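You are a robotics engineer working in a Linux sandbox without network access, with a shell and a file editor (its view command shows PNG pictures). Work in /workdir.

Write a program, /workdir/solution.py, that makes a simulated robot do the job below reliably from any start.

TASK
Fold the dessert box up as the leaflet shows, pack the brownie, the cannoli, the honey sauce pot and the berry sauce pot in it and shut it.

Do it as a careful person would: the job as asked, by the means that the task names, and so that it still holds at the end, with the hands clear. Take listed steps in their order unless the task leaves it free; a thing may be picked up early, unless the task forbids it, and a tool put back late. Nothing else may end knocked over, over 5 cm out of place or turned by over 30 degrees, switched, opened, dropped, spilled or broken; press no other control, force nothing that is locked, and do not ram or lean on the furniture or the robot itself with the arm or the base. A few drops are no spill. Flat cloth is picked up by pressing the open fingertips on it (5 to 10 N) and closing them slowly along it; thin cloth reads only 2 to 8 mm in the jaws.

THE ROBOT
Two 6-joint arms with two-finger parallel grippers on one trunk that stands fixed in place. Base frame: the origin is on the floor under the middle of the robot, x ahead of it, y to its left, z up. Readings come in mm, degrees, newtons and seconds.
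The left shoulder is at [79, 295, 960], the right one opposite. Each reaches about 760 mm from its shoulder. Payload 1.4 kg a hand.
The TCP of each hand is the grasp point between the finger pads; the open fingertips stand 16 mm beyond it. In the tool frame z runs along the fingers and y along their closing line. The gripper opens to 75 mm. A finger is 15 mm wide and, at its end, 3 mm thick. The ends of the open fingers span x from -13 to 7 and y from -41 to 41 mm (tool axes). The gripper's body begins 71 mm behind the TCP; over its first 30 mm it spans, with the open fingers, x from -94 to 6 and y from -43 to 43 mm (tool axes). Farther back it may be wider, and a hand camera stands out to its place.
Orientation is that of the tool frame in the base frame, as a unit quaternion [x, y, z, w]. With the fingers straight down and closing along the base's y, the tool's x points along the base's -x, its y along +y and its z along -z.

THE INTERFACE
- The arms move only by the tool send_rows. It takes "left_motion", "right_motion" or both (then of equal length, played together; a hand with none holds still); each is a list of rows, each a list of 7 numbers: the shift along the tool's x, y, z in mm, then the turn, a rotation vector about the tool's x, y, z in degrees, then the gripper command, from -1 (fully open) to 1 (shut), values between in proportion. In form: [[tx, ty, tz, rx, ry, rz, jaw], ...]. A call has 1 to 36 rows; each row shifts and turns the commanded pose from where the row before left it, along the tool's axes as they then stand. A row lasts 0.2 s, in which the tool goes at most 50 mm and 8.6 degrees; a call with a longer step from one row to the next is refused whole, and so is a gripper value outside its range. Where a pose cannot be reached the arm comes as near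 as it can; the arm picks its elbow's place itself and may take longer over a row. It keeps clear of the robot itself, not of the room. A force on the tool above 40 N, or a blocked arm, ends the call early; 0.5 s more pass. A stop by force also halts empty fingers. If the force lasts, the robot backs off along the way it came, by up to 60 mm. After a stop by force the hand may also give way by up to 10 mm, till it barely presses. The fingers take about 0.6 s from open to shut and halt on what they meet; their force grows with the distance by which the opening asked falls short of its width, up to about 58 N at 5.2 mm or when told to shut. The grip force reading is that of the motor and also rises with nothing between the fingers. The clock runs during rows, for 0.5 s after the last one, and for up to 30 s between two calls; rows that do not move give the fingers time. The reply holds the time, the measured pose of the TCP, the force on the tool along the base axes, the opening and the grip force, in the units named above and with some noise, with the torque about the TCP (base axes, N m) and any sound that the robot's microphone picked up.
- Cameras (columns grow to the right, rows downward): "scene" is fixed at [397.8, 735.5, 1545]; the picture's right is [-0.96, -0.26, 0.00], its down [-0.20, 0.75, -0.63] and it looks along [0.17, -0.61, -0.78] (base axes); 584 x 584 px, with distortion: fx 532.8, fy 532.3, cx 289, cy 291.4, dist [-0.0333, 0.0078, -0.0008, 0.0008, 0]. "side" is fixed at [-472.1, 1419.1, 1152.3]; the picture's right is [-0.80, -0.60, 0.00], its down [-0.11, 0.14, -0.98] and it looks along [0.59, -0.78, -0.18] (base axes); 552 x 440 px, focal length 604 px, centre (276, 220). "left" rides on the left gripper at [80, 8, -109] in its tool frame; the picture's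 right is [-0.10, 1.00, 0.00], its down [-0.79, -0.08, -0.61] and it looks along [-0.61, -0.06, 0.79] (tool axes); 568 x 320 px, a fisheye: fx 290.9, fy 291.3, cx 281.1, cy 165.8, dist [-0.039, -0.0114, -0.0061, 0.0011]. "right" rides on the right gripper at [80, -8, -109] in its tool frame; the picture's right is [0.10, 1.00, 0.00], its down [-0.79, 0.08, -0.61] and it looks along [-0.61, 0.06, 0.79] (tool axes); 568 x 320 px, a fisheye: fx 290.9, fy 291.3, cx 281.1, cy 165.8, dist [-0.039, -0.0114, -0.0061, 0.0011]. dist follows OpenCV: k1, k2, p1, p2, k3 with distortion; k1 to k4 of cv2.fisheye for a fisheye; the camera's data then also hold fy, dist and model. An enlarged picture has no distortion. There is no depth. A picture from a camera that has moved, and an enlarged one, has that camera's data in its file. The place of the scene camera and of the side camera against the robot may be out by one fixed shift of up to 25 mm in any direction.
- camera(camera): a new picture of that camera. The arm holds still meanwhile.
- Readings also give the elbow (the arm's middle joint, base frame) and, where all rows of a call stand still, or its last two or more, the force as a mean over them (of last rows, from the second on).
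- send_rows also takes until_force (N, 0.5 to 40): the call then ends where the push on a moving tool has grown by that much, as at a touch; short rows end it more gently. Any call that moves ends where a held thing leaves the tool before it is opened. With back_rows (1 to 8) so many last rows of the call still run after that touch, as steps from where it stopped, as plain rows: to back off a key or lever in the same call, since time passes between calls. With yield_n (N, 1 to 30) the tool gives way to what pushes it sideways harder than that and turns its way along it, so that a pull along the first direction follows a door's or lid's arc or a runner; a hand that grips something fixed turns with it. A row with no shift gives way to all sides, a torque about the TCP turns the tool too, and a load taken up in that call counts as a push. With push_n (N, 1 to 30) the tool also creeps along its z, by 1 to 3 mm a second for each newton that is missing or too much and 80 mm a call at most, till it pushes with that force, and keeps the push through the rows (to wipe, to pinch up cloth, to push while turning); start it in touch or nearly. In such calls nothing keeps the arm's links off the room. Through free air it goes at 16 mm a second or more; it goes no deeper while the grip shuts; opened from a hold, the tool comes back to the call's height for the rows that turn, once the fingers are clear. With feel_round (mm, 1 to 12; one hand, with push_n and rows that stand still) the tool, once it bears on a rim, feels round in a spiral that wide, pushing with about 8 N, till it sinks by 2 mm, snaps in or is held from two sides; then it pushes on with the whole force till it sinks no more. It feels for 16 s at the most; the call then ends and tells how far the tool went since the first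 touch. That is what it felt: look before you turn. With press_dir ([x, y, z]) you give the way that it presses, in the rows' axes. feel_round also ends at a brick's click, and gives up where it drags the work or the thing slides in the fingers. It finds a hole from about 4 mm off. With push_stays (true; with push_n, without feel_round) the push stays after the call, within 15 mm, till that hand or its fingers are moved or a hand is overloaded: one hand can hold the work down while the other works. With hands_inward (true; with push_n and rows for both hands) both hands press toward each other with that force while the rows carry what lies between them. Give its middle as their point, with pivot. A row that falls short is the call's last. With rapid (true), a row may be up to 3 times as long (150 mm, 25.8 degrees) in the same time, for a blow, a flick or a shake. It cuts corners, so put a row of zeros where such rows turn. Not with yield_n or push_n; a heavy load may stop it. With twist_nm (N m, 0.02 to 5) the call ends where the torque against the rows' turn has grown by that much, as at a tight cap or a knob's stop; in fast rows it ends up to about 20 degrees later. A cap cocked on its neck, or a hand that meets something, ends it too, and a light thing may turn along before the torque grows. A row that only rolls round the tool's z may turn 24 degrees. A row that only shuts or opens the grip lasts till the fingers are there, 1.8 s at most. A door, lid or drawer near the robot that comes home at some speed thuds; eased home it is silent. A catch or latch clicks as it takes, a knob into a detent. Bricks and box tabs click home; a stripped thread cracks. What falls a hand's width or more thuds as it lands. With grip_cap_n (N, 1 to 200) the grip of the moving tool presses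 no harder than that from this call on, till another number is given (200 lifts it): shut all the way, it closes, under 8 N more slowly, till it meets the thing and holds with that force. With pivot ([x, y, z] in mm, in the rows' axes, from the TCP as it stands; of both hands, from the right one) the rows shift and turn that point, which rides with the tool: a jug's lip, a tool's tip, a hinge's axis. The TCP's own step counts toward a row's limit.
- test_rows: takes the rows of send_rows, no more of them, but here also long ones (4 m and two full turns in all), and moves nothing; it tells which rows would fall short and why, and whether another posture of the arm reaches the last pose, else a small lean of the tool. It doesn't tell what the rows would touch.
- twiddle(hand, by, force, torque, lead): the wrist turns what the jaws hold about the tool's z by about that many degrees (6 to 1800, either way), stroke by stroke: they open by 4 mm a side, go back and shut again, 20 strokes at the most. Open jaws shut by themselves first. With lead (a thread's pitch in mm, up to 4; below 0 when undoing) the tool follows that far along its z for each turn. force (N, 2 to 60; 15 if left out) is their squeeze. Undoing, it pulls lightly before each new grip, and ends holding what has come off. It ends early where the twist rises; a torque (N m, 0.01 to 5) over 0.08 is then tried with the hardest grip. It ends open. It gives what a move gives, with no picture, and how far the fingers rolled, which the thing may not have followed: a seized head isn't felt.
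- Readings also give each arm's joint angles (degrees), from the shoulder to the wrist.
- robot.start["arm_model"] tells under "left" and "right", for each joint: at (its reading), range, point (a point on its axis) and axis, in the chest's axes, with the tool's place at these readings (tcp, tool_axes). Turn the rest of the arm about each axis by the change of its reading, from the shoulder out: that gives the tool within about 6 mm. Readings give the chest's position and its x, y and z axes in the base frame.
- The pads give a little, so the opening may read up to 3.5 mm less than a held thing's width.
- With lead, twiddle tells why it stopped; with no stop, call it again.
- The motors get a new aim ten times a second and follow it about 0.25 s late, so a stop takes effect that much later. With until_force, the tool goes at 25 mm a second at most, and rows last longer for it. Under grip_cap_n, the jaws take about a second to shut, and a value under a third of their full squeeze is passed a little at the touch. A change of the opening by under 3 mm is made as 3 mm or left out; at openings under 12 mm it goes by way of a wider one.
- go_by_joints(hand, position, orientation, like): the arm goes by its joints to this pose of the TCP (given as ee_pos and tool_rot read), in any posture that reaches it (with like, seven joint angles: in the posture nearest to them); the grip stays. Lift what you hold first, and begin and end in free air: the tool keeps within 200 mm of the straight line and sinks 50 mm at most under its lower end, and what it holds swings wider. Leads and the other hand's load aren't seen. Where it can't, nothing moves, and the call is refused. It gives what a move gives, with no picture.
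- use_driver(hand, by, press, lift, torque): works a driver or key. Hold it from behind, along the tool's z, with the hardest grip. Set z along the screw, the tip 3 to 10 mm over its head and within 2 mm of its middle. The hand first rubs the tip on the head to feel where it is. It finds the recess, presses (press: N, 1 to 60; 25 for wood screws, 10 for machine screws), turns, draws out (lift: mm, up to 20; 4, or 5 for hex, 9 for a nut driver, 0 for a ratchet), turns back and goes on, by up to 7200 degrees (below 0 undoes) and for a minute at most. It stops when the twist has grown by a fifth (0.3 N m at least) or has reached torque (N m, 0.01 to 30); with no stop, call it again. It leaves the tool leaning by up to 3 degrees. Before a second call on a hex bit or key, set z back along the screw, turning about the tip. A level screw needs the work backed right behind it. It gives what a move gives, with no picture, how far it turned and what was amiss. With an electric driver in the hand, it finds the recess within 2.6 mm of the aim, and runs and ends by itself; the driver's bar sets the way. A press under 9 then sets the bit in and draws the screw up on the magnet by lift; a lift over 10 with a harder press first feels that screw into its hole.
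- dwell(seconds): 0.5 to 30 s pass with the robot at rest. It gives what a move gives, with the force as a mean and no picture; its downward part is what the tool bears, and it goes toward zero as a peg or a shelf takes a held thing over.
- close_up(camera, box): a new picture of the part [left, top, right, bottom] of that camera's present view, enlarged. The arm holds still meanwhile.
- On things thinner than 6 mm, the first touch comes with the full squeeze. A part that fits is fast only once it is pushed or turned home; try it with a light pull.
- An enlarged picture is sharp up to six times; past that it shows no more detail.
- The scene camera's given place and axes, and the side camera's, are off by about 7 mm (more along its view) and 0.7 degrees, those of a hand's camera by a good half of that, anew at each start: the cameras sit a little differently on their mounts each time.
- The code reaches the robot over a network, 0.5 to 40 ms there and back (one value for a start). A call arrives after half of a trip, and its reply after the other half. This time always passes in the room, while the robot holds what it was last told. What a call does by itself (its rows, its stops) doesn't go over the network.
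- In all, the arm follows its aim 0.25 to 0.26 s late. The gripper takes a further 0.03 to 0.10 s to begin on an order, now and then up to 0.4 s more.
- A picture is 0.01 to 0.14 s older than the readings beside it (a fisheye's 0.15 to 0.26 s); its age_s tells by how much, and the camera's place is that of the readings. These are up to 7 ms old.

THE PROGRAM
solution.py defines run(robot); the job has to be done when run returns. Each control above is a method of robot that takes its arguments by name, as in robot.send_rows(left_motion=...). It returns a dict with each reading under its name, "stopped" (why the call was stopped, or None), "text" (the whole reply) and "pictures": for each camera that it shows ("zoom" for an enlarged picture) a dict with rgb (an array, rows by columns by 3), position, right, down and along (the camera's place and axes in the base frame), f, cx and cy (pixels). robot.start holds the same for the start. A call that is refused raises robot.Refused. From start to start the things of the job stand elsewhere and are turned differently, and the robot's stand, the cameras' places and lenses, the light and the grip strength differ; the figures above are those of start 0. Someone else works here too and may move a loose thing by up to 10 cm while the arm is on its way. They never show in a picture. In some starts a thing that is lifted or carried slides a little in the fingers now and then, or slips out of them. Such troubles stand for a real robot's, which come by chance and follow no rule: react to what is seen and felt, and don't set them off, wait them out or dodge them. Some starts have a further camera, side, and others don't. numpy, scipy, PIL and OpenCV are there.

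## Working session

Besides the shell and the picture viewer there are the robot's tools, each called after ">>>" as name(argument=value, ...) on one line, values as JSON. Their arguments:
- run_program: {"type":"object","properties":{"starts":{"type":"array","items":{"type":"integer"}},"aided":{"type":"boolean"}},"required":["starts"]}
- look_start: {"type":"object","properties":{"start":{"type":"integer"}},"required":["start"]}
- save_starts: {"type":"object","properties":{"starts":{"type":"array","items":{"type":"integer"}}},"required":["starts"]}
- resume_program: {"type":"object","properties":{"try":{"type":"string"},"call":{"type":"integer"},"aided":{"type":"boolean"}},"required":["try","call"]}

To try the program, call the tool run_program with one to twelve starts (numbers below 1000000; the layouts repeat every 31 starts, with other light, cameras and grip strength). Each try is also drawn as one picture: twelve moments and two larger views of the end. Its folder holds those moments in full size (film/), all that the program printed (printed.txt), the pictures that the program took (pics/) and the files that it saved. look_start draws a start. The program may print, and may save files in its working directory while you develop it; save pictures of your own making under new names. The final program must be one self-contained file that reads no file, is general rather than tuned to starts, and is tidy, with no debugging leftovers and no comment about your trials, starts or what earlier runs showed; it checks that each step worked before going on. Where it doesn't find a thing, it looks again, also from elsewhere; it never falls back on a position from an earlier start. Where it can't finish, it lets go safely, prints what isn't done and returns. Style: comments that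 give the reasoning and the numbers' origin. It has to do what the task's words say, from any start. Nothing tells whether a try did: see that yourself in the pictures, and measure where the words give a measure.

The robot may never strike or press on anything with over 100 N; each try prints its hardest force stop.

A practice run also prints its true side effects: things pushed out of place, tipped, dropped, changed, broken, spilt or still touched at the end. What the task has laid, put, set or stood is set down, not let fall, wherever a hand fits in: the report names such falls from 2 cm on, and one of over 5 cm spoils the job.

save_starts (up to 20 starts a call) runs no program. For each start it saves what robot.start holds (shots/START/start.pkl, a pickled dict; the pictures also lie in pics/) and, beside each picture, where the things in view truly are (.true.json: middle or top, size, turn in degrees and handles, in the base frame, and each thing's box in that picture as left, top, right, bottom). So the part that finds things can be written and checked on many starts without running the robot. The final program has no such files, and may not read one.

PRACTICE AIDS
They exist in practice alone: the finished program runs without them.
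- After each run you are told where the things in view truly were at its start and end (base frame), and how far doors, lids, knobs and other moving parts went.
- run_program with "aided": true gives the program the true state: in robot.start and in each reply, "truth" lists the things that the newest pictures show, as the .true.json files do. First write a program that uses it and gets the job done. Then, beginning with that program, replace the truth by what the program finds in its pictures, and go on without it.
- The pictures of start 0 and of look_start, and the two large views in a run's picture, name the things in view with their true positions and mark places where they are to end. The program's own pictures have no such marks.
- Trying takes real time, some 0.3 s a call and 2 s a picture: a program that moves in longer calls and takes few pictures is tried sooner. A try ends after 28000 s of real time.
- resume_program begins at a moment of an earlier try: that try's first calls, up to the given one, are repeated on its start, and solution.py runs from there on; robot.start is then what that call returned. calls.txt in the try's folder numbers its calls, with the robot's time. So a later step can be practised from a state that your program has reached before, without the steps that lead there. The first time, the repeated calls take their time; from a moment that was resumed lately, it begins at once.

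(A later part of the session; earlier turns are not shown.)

```bash
cd /workdir; ls dev; cat dev/c6_job.py
```

```text
base.py
c0_core.py
c1_box.py
c2_flat.py
c2_gfit.py
c3_plan.py
c4_paths.py
c4_wares.py
c5_see.py
c6_job.py
ck
ck_old
ckj.py
cl.py
dbg.py
ds.py
edit.py
env.py
ev.py
ev2.sh
evs.py
evv.py
evw.py
fake.py
hist.py
jq.py
kin.py
lay.py
lf.py
lg.py
lock
my.sh
old
over.py
p1.py
rect.py
replay.py
rl.py
rolls.py
rolls2.py
sq.py
strokes.py
tipz.py
under.py
wings.py
wings2.py
wings3.py


# ---------------------------------------------------------------- the job

# Where the arms reach the box best (x, y, yaw), from scanning their joints' room over the table.
# The search for a place begins there.
FOR_BACK = 385, 146, 50
FOR_FLAP = {'right': (420, 215, -4), 'left': (410, 90, 10)}
FOR_ROLL = {'right': (410, 130, 5), 'left': (410, 90, 10)}
FOR_PACKING = 415, 70, 15
FOR_WING = {'right': (420, 110, -5), 'left': (410, 90, 10)}
FOR_SHUTTING = 435, 110, -20


class Job(Looker):

    def __init__(self, robot):
        super().__init__(robot)
        self.packed, self.way_back = set(), []
        self.tries = {}     # of each step: the options and places tried so far
        self.snagged = 0    # how often a side flap has caught on a wing of the lid
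        self.dips = {'front': DIP, 'flap': DIP}

    # ------------------------------------------------------------ trying, and trying again

    def attempt(self, action, creases):
        """Do something, then look at the creases that it may have changed."""
        self.options, self.places = self.tries.setdefault(repr(action), ([], []))
        try:
            action()
            if self.grip and self.grip.arm.width < 1:
                raise Failed('the box has slipped out of the hand')
        except Failed as why:
            print('trying again:', why)
            self.free_hands()
        if self.table:
            self.sense(creases)
            self.places.append(self.box.place)

    def until(self, done, action, *creases, tries=6):
        for count in range(tries + 1):
            if done(count):
                return
            if count < tries:
                self.attempt(action, creases)
        raise Failed('it did not take in %d tries' % tries)

    def folds(self, crease, least):
        """The pictures give an angle to a few degrees, so each further try earns some benefit of doubt."""
        return lambda count: self.box.angles[crease] >= least - 2 * max(count - 1, 0)

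    def expect(self, angles):
        self.box = self.box.folded(angles)

    def free_hands(self):
        """Put back what is being carried, and draw back each hand that does not hold the box."""
        if self.grip and self.grip.arm.width < 1:
            self.grip = None
        for arm in self.arms if self.table else []:
            try:
                if len(arm.load):
                    self.travel(arm, self.way_back[0])
                    self.move({arm: self.way_back[1:]}, 60)
                near = resting(arm).to_box(self.box) < 20 or arm.pose()[0][2] < TABLE + 60
                if near and not (self.grip and self.grip.arm is arm):
                    self.let_go(arm, min(75, arm.width + 20) if arm.width > 1 else 0)
            except Failed as why:
                print('drawing back:', why)
            arm.load = arm.load[:0]
        if self.grip and self.box.tip(self.grip.arm)[2] > self.grip.height + 25:      # it has the box tipped
            self.move({self.grip.arm: [self.grip.pose(self.box, 90, 3)]}, 60, persist=True)

    def best(self, plan):
        if plan.score < -25:
            raise Failed('no posture keeps clear')
        self.options += map(repr, plan.option if isinstance(plan.option, list) else [plan.option])
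        return plan.option

    def beside(self, arm):
        return resting(self.other(arm))

    # ------------------------------------------------------------ holding and sliding the box

    def take(self, grip):
        arm, (above, around, shut) = grip.arm, grip.approach(self.box)
        self.options.append(repr(grip))
        self.park(self.other(arm))
        self.approach(arm, above)
        self.move({arm: [around]}, 120)
        self.settle(arm, 4)
        if arm.miss() > 12:
            raise Failed('the hand has caught on the box')
        self.move({arm: [shut]}, 60, wait=3, grip_cap_n=200)
        if not (1 < arm.width < 7 if grip.wall == 'front' else 6 < arm.width < 15):
            raise Failed('the pinch on the %s wall is %.0f mm wide' % (grip.wall, arm.width))
        self.grip = grip
        self.move({arm: [grip.pose(self.box, min(90, self.box.angles['front'] + 24), 3), grip.pose(self.box, 90, 4)]}, 100)
        self.expect({'front': 90})

    def release(self):
        """Let go of the box. A front wall that will spring back is first eased part of the way."""
        grip, self.grip, loose = self.grip, None, not self.locked
        if grip:
            def path(angle):
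                return [grip.pose(self.box, angle, 3), drawn_back(grip.pose(self.box, angle), 50)]
            eased = loose and grip.height > 10 and self.choose(grip.arm, [(0, 65), (6, 78), (12, 90)], path).option
            self.move({grip.arm: path(eased)[:1] if eased else [grip.pose(self.box)]}, 100)
            self.let_go(grip.arm, 50 if loose else 38)
            self.expect({'front': 50 if loose else 90})
            self.sense(['front'] if loose else [])

    def carry(self, way):
        grip = self.grip
        self.park(self.other(grip.arm))
        if grip.arm.lost:
            self.regain(grip.arm)
        self.move({grip.arm: [grip.pose(box, 90, 1) for box in way]}, 100, wait=1, grip_cap_n=200)
        self.box = way[-1].folded({'front': 90})

    def plan_fetch(self, options, way):
        """The best of these grips of one hand for sliding the box along a way."""
        def path(grip):
            return ((grip.approach(self.box) if grip is not self.grip else []) + [grip.pose(box) for box in way[::2]]
                    + [drawn_back(grip.pose(way[-1]), 50)])
        arm, from_lid = options[0][1].arm, partial(self.box.distance, names=UPPER)
        return self.choose(arm, [(price + max(crowding(arm, step, from_lid) for step in grip.approach(self.box)), grip)
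                                 for price, grip in options], path)

    def bring(self, place):
        """Slide the box to a place with whichever hand can, and let go. A wrist turns only so far,
        so a long way may take several grips."""
        for _ in range(4):
            if np.abs(place - self.box.place).max() < 1:
                break
            whole = self.route(place)

            def best_leg(choices):
                plans = [(self.plan_fetch(options, way), way) for way in (whole, whole[:7], whole[:5], whole[:3]) for options in choices]
                return max(plans, key=lambda pair: min(pair[0].score, 5) + pair[0].score / 10 + 3 * len(pair[1]))
            plan, way = best_leg([[(0, self.grip)]]) if self.grip else (None, None)
            if not plan or plan.score < -20:
                self.release()
                plan, way = best_leg([grips(arm, 'front', self.box) for arm in self.arms])
                self.take(self.best(plan))
            self.carry(way)
            self.release()
            if way is whole:
                break
        self.release()

    def arrange(self, liked, work, holder=None, wall='front', angle=90):
        """Get the box to a place where `work(box, beside)` finds a good plan. There it is pressed
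        on the table by the holder's pinch, or left to stand."""
        kept = self.grip if self.grip and (self.grip.arm, self.grip.wall) == (holder, wall) else None
        pinches = holder and grips(holder, wall, self.box)

        def rate(box):
            def held(grip):
                return [grip.pose(box, 90, 20)] + ([] if kept else [grip.approach(box)[1], grip.pose(box, lift=55)])
            if kept:
                hold = self.choose(holder, [(0, kept)], held)
                return min(hold.score, work(box, hold.sweep).score) if hold.score > -30 else hold.score, kept
            plan = work(box, None)
            if not holder or plan.score < -30:
                return plan.score, None
            leant = self.packed and box.angles['lid'] < -7      # folding its wings takes such a lid forward
            boxes = [box, box.folded({'lid': 8})] if leant else [box]
            hold = self.choose(holder, pinches, held, plan.sweep, boxes, UPPER)
            return min(plan.score, hold.score), hold.option
        place, grip = self.site(np.array(liked), rate)
        if not holder:
            return self.bring(place)
        if not kept:
            self.release()
            if self.plan_fetch([(0, grip)], self.route(place)).score < 0:
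                self.bring(place)
            self.take(grip)
        far = np.abs(place - self.box.place).max() > 1
        if far:
            self.carry(self.route(place))
        if far or not kept or abs(self.box.angles['front'] - angle) > 5 or not holder.force.any():
            self.move({holder: [grip.pose(self.box, angle, 19)]}, 60, wait=1)
            self.expect({'front': angle})
            self.sense()

    # ------------------------------------------------------------ front wall and back wall

    def plan_stroke(self, arm, box, out, thumbs, tops):
        """From these (price, point) pairs for the thumb. Far from its base, the wrist rolls the hand less far."""
        options = [(price + abs(along) / 5 + 1.5 * (tops[0] - top), (np.array(thumb), top, (side, along)))
                   for price, thumb in thumbs for top in tops for side in (1, -1) for along in (0, -10, 10, -20, 20)]
        return self.choose(arm, options, lambda o: stroke_path(box, out, *o))

    def curl(self, arm, panel, option, squeezes, closed):
        """Raise a panel that lies flat, stroke by stroke: squeeze its edge, roll the hand, open and
        roll back. The squeeze begins light, so that the card does not buckle or slide."""
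        box, out, dip, (thumb, top, posture) = self.box, PANELS[panel][2], self.dips[panel], option
        at = partial(stroke, box, out, posture)
        self.approach(arm, at(thumb + 45 * Z, dip, 75))
        aim = thumb.copy()
        for height in (14, 4):
            self.move({arm: [at(aim + height * Z, dip, 75)]}, 70)
            aim[:2] -= 0.8 * (box.tip(arm, -out) - thumb)[:2]
        self.move({arm: [at(aim, dip, 75, 4), at(aim, dip, 75, 21)]}, 40)
        thumb = np.array([*box.tip(arm, -out)[:2], CARD])
        for count, squeeze in enumerate(squeezes):
            flat = count == 0 and box.angles[panel] < 20
            press = 21 if squeeze < 20 else 17      # with a hard squeeze's share, the robot would feel 40 N
            for cap in (squeeze, squeeze + 4):
                self.move({arm: [at(thumb, dip, arm.width - 5, press, 0)]}, 60, wait=4, grip_cap_n=cap)
                if not flat or arm.width < 67.5:    # else the finger has stuck on the table, short of the edge
                    break
            squeezed = arm.width
            if squeezed > closed:
                self.move({arm: [at(thumb, top, squeezed, press, 0)]}, 65, wait=2)
            if flat and arm.width < 22:
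                # Under 57 mm, the finger bore so much of the load that the thumb slid onto the panel.
                self.dips[panel] = np.clip(dip + (1.3 if squeezed < 57 else -0.8), -7, -1.5)
                raise Failed('the finger has slipped off the edge of the card')
            if arm.width < closed or count + 1 == len(squeezes):
                return partial(at, thumb)
            # The opening thumb bumps down, so the hand eases off first.
            self.move({arm: [at(thumb, top, arm.width, 13, 0), at(thumb, top, arm.width, 13, 75),
                             at(thumb, DIP, min(75, arm.width + 12), 15, 75)]}, 85)

    def overhangs(self, box):
        """For each place along the front wall: how far the stroke's finger stands beyond the table's edge."""
        return {y: self.table.edge - box([-135, y, 0])[0] for y in (55, 35, -40)}

    def plan_front(self, box):
        """A finger beyond the table's edge takes the card best; just at that edge, it catches on it."""
        thumbs = [(i + (0 if over > 16 else 10 if over > -8 else 4), (-60, y, CARD)) for i, (y, over) in enumerate(self.overhangs(box).items())]
        plans = {arm: self.plan_stroke(arm, box, -X, thumbs, (38, 34, 31)) for arm in self.arms}
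        return plans[max(self.arms, key=lambda arm: plans[arm].score + 3 * arm.side)]

    def drag(self, place):
        """Slide the flat blank by the left fingertips: card holds to them better than to the table."""
        arm, away = self.left, azimuth(self.box.p - self.left.points[0]) - self.box.place[2]
        options = [(i + tilt / 20 + abs(roll) / 45, (point, leaning(away, tilt, roll)))
                   for i, point in enumerate([(-10, 30), (-45, 30), (-95, 45)]) for tilt in (10, 25, 40) for roll in (0, 45, -45)]
        option = self.best(self.choose(arm, options, lambda o: ends(drag_parts(self.box, place, *o))))
        above, down, *way = drag_parts(self.box, place, *option)
        self.approach(arm, above[0])
        self.move({arm: down}, 50)
        self.push(arm, way, 50, 20)
        self.let_go(arm, 0, 60)
        self.box = self.box.at(place)
        self.sense(['front'])

    def raise_front(self):
        """Curl the front wall up till the jaws pinch it; it stays at about 46 degrees. If the blank
        lies badly for that, or two tries have failed, its edge is first drawn over the table's."""
        plan, short = self.plan_front(self.box), 27 - max(self.overhangs(self.box).values())
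        if short > 10 and self.box.angles['front'] < 20 and (plan.score < 2 or len(self.places) >= 2):
            nearer = self.box.at(self.box.place - [short, 0, 0])
            if self.table.room_for(nearer) > 0 and self.plan_front(nearer).score > min(plan.score, 0):
                self.drag(nearer.place)
                plan = self.plan_front(self.box)
        thumb, _, (side, along) = option = self.best(plan)
        arm = plan.sweep.arm
        self.curl(arm, 'front', option, (13, 14, 20, 20, 20, 24, 24), 10)
        if not 1 < arm.width < 10:
            raise Failed('the front wall has not come up')
        self.grip = Grip(arm, 'front', side, -along, thumb[1], 4)
        self.box = self.grip.locate(self.box).folded({'front': 90})
        self.move({arm: [self.grip.pose(self.box, 90, 6)]}, 60, wait=2, grip_cap_n=40)

    def plan_flap(self, box):
        return self.plan_stroke(self.left, box, X, [(0, (246, 40, CARD)), (1, (246, 10, CARD))], [48])

    def plan_back(self, box):
        """Plans of the left hand for swinging and bending the back wall, and of the right for holding."""
        towards = azimuth(box([20, -190, 0]) - self.right.points[0]) - box.place[2]
        options = [(i + tilt / 20 + abs(aside) / 35, (point, towards + aside, tilt, roll))
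                   for i, point in enumerate([(20, -190), (20, -215), (45, -205), (-15, -185)])
< truncated lines 324-485 >
... wall goes down its last millimetre only when it is let go
            self.bear(arm, on(force - 2, -4, 15), 3)
        return on

    def roll_side(self, arm):
        """Roll the inner wall down and lock it; that takes about 25 N."""
        self.arrange(FOR_ROLL[arm.name], partial(self.plan_roll, arm), *self.holder(arm), 90 if self.locked else 94)
        parts = roll_parts(self.box, arm, self.best(self.plan_roll(arm, self.box, self.beside(arm))))
        self.travel(arm, parts[0][0])
        self.move({arm: parts[1]}, 120, grip_cap_n=200)
        self.push(arm, parts[2:4], 120, 12)
        self.move({arm: parts[4]}, 50, persist=True)
        try:
            for force, cap in ((23, 8), (25, 12), (27, 8)):
                on = self.press_side(arm, parts[5:], force, cap)
                if self.clicks >= 2:
                    break
            p, R = on(0, 0, 34)[:2]
            self.move({arm: [on(0, 0, 34, 5), (p - 85 * R[:, 2] + 15 * Z, R, 34)]}, 150)
        finally:
            if self.clicks >= 2:
                self.locked.add(arm.name)
                self.expect({arm.name + ' ' + part: 90 for part in ('outer', 'top', 'inner', 'front ear', 'back ear')})
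                self.expect({'front': 90, 'back': 89})

    def fold_side(self, arm):
        """An ear that stands out by more than 15 degrees wedges the side flap down."""
        name, self.clicks = arm.name, 0
        outer, ears = name + ' outer', {wall: '%s %s ear' % (name, wall) for wall in ('back', 'front')}

        def lifted():
            angles = self.box.angles
            return angles[outer] > 28 and angles[outer] + angles[name + ' top'] + angles[name + ' inner'] > 75
        if self.box.angles['lid'] > (3 if self.locked else 8):      # its wing would catch the side flap
            self.attempt(partial(self.lean_lid, arm), ['lid'] if self.locked else ['back', 'lid'])
        for _ in range(14):
            out = [wall for wall, ear in ears.items() if self.box.angles[ear] < 75]
            if lifted():
                self.attempt(partial(self.roll_side, arm), [outer])
            elif out:
                self.attempt(partial(self.fold_ear, arm, out[0]), [ears[out[0]]])
            else:
                self.attempt(partial(self.lift_side, arm), [outer])
                if not lifted():
                    self.sense(list(ears.values()))
            if name in self.locked:
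                return
        raise Failed('the %s wall has not locked' % name)

    # ------------------------------------------------------------ packing

    def plan_lean(self, arm, box, beside):
        options = [(abs(towards - 55) / 10 + abs(tilt - 65) / 10, (-arm.side * towards, tilt, roll))
                   for towards in (55, 45, 65) for tilt in (65, 55, 75) for roll in (0, 30, -30)]
        return self.choose(arm, options, lambda o: ends(lean_parts(box, arm, not self.locked, o)), beside,
                           [box.folded({'lid': -32})], [arm.name + ' top', arm.name + ' wing', 'flap'])

    def lean_lid(self, arm):
        self.arrange(FOR_FLAP[arm.name], partial(self.plan_lean, arm), *self.holder(arm))
        parts = lean_parts(self.box, arm, not self.locked, self.best(self.plan_lean(arm, self.box, self.beside(arm))))
        self.travel(arm, parts[0][0])
        self.move({arm: parts[1]}, 120)
        self.push(arm, parts[2:5], 80, 8)
        self.dwell(5)
        self.move({arm: parts[5]}, 120)
        self.expect({'lid': -14} if self.locked else {'back': 78, 'lid': 0})

    def make_room(self):
        """The tuck flap hangs over the box, in the way of the wrist; so the lid is leant back for packing."""
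        for _ in range(2):
            if self.box.angles['lid'] > -9:
                self.attempt(partial(self.lean_lid, self.left), ['lid'])

    def plan_drop(self, name, box, tilt=15):
        """A round pot may be set down turned any way."""
        options = [(a / 6, a) for a in ((0, 15, 30) if 'pot' in name else (0, 8) if name == 'brownie' else (0,))]
        return self.choose(self.right, options, partial(pack_path, box, name, tilt, WARES[name].width + 10), None, [box], UPPER)

    def plan_packing(self, box, _):
        plans = []
        for name in WARES.keys() - self.packed:
            plans += [self.plan_drop(name, box), self.plan_pick(name, *self.wares[name], box)]
        return min(plans, key=lambda plan: plan.score)

    def plan_pick(self, name, foot, yaw, box):
        """Tilted much as the thing will be set down. The cannoli's long side and a side of the
        brownie lie along `heading`."""
        arm, away = self.right, azimuth(foot - self.right.points[0])
        if name == 'cannoli':
            options = [(abs(lean + 16) / 5 + abs(tilt - 12) / 10, (heading, tilt, lean))
                       for heading in (yaw, yaw + 180) for lean in (-8, -16, -24, -30) for tilt in (0, 12, 24)]
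        elif name == 'brownie':
            options = [(abs(tilt - 32) / 4, (yaw + 90 * k, tilt, 0)) for k in range(4) for tilt in (24, 32, 40)]
        else:
            options = [(abs(tilt - 17) / 4 + abs(aside) / 30, (away + aside, tilt, 0))
                       for aside in (0, -30, 30, -60, 60, -90, 90) for tilt in (7, 17, 27, 35)]
        others = [ware_balls(other, *self.wares[other]) for other in WARES.keys() - self.packed - {name}]
        for balls in others:
            options = [(price + crowding(arm, clasp(foot, *o, WARES[name].gap), lambda p: (cdist(p, balls[:, :3]) - balls[:, 3]).min(1)), o)
                       for price, o in options]
        return self.choose(arm, options, lambda o: [clasp(foot + up * Z, *o, 70) for up in (75, 0)], None, [box], things=False)

    def pick(self, name):
        """Take a thing up, having seen it twice on the way down; returns the hand's tilt."""
        arm, ware, gap = self.right, WARES[name], WARES[name].gap
        option, planned = self.best(self.plan_pick(name, *self.wares[name], self.box)), self.wares[name][1]

        def at(up, gap):
            foot, heading = self.wares[name]
            return clasp(foot + up * Z, option[0] + (heading - planned + 45) % 90 - 45, *option[1:], gap)
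        self.park(self.left)
        self.travel(arm, drawn_back(at(0, gap), 85))
        for back in (85, 45):
            self.move({arm: [drawn_back(at(0, gap), back)]}, 100, wait=1)
            if not self.spot(name, self.look(arm), self.wares[name][0], 22):
                raise Failed('the %s is not where it was' % name)
        self.move({arm: [at(24, gap)]}, 100)
        self.settle(arm)
        self.move({arm: [at(4, gap)]}, 60)
        self.settle(arm)
        self.move({arm: [at(0, gap)]}, 30)
        self.move({arm: [at(0, 0)]}, wait=9, grip_cap_n=ware.squeeze)
        if not ware.width - 9 < arm.width < ware.width + 9:
            raise Failed('the jaws are %.0f mm wide on the %s' % (arm.width, name))
        arm.load = ware_balls(name, -17 * Z, 0)
        self.way_back = [at(80, 0), at(0, 0)]
        self.move({arm: self.way_back[:1]}, 100)
        return option[1]

    def pack(self, name):
        """Before the first thing, and after a try that failed, the things are sought anew."""
        arm, ware = self.right, WARES[name]
        if self.places or not self.packed:
            self.release()
            self.find(WARES.keys() - self.packed)
            self.arrange(FOR_PACKING, self.plan_packing)
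        try:
            tilt = self.pick(name)
            turned = self.plan_drop(name, self.box, tilt).option or 0
            width, (above, *way, low, down) = arm.width, pack_path(self.box, name, tilt, 0, turned)
            self.travel(arm, above)
            self.settle(arm)
            if arm.width < ware.width - 9:
                raise Failed('the %s has slipped out' % name)
        except Failed as why:
            if len(arm.load) and ('left the tool' in str(why) or arm.width < ware.width - 9):
                arm.load = arm.load[:0]
                if (np.abs(self.box.tip(arm)[:2]) < (45, 75)).all():
                    print('the %s has slipped out over the box' % name)
                    self.packed.add(name)
            raise
        self.packed.add(name)       # from here on, it can only come down in the box
        try:
            for path, speed in ((way, 80), ([low], 50)):
                self.move({arm: path}, speed)
                self.settle(arm)
            self.move({arm: [down, (down[0] - 2 * Z, *down[1:])]}, 25, wait=1)
        except Failed as why:
            print('setting the %s down: %s' % (name, why))
        arm.load, (p, R) = arm.load[:0], arm.true(arm.goal)[:2]
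        self.move({arm: [(p + up * Z, R, width + 11) for up in (0.5, 1, 1.5, 2)]}, 25, wait=1)
        higher = [step for step in [(down[0] + 25 * Z, down[1]), *way] if step[0][2] > p[2] + 10]
        self.move({arm: [(p, R, width + 11) for p, R, *_ in higher + [above]]}, 90)

    # ------------------------------------------------------------ the lid

    def plan_wing(self, arm, box, beside):
        options = [(abs(tilt - 70) / 8 + 45 - most, (tilt, most)) for tilt in (70, 62, 78) for most in (45, 37, 29)]
        return self.choose(arm, options, lambda o: ends(wing_parts(box, arm, o)), beside, [box], ['flap'])

    def fold_wing(self, arm):
        self.arrange(FOR_WING[arm.name], partial(self.plan_wing, arm), *self.holder(arm))
        option = self.best(self.plan_wing(arm, self.box, self.beside(arm)))
        aside, behind, *push, pinch, hold, away = wing_parts(self.box, arm, option)
        self.travel(arm, aside[0])
        self.move({arm: behind}, 120)
        self.settle(arm, 3)
        self.urge(arm, push, 100, 4)
        self.move({arm: pinch}, 80, wait=3, grip_cap_n=200)
        self.move({arm: hold}, 60)
        self.dwell(6)
        self.move({arm: away}, 120)
        self.expect({arm.name + ' wing': 102, 'lid': 0})

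    def plan_lower(self, box):
        return self.choose(self.left, [(abs(a + 30) / 10, a) for a in (-15, -30, -45)], lambda a: ends(lower_parts(box, a)))

    def plan_shut(self, box):
        """Plans of the left hand for the flap, and of the right for backing the box."""
        work = self.choose(self.left, [(abs(a + 20) / 10, (k, a)) for k in (1, -1) for a in (-15, -30)], lambda o: ends(shut_parts(box, o)))
        if work.score < -30:
            return work, work
        options = [(abs(towards - 105) / 15 + abs(tilt - 45) / 15 + abs(roll + 45) / 45, (towards, tilt, roll))
                   for towards in (90, 75, 105) for tilt in (30, 45, 60) for roll in (0, 45, -45)]
        return work, self.choose(self.right, options, lambda o: [back_stop(box, o, 25, up=38), back_stop(box, o, 15), back_stop(box, o, 0, 5)],
                                 Sweep(self.left, work.sweep.steps[1:10]), [box], ['lid', 'right wing', 'right outer'])

    def arrange_for_lid(self):
        def work(box, _):
            plans = [self.plan_lower(box)] if box.angles['lid'] < 28 else []
            return min(plans + list(self.plan_shut(box.folded({'lid': max(38, box.angles['lid'])}))), key=lambda plan: plan.score)
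        self.arrange(FOR_SHUTTING, work)

    def lower_lid(self):
        self.arrange_for_lid()
        arm = self.left
        firm = min(1.25 + 0.4 * len(self.places), 2.2)      # a fingertip that has skimmed off presses harder
        above, over, (touch, press), down, away = lower_parts(self.box, self.best(self.plan_lower(self.box)), firm)
        self.park(self.right)
        self.approach(arm, above[0])
        self.move({arm: over}, 100)
        self.settle(arm, 3)
        self.move({arm: [touch]}, 60)
        self.bear(arm, press, 1)
        self.move({arm: down}, 60)
        self.dwell(4)
        self.move({arm: away}, 80)
        self.expect({'lid': 38, 'flap': 68})

    def shut_lid(self):
        left, right, box = *self.arms, self.box
        work, stop = self.plan_shut(box)
        parts, behind = shut_parts(box, self.best(work)), partial(back_stop, box, self.best(stop))
        self.approach(right, behind(25, up=38))
        self.move({right: [behind(15)]}, 100)
        self.settle(right, 3)
        self.move({right: [behind(4)]}, 50)
        self.travel(left, parts[0][0])
        self.move({left: parts[1]}, 100)
        self.settle(left)
        onward, extra = box.R @ rot(-Y, 62) @ X, np.zeros(6)
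        for part, force in zip(parts[2:9], (0.5, 2.5, 5, 5, 5, 5, 5)):
            self.move({left: [(*step[:3], step[3] + extra) for step in part], right: [behind(0, force)]}, 50, wait=1)
            if left.miss() > 24:        # more force would tip the box over
                raise Failed('the lid does not follow the hand')
            extra[:3] += 0.6 * onward * (left.missing() @ onward)
        self.move({left: parts[9], right: [behind(), behind(12)]}, 50)
        self.move({left: parts[10]}, 50)
        self.dwell(5)
        self.move({left: parts[11]}, 80)
        self.move({right: [behind(25, up=38)]}, 100)
        self.expect({'lid': 90, 'flap': 90, 'left wing': 92, 'right wing': 92})

    # ------------------------------------------------------------ all of it

    def steps(self):
        """What is to be done, in order: each as its name and a function."""
        step = partial(partial, self.until)
        yield 'finding the blank', step(lambda _: self.table, self.look_round)
        yield 'the front wall', step(self.folds('front', 38), self.raise_front, 'front', tries=10)
        yield 'the tuck flap', step(self.folds('flap', 52), self.raise_flap, 'flap', tries=8)
        yield 'the back wall', step(self.folds('back', 88), self.raise_back, 'back', 'left back ear', 'right back ear')
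        for arm in self.arms[::-1]:
            yield 'the %s wall' % arm.name, partial(self.fold_side, arm)
        yield 'leaning the lid back', self.make_room
        for name in WARES:
            yield 'packing the ' + name, step(lambda _, name=name: name in self.packed, partial(self.pack, name))
        for arm in self.arms:
            yield 'the %s wing' % arm.name, step(self.folds(arm.name + ' wing', 94), partial(self.fold_wing, arm), arm.name + ' wing')
        yield 'lowering the lid', step(self.folds('lid', 28), self.lower_lid, 'lid')
        yield 'shutting the lid', step(self.folds('lid', 85), self.shut_lid, 'lid', 'flap')

    def finish(self):
        """Let go of everything and take the hands away."""
        for action in (self.release, self.free_hands, partial(self.park, self.left), partial(self.park, self.right)):
            try:
                action()
            except (Failed, self.robot.Refused) as why:
                print('taking the hands away:', why)


def run(robot):
    job = Job(robot)
    steps = list(job.steps())
    for i, (name, step) in enumerate(steps):
        try:
            step()
        except (Failed, robot.Refused) as why:
            print('Stopped (%s). Not done: %s.' % (why, ', '.join(name for name, _ in steps[i:])))
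            break
    else:
        print('The box is folded, packed and shut.')
    job.finish()
```

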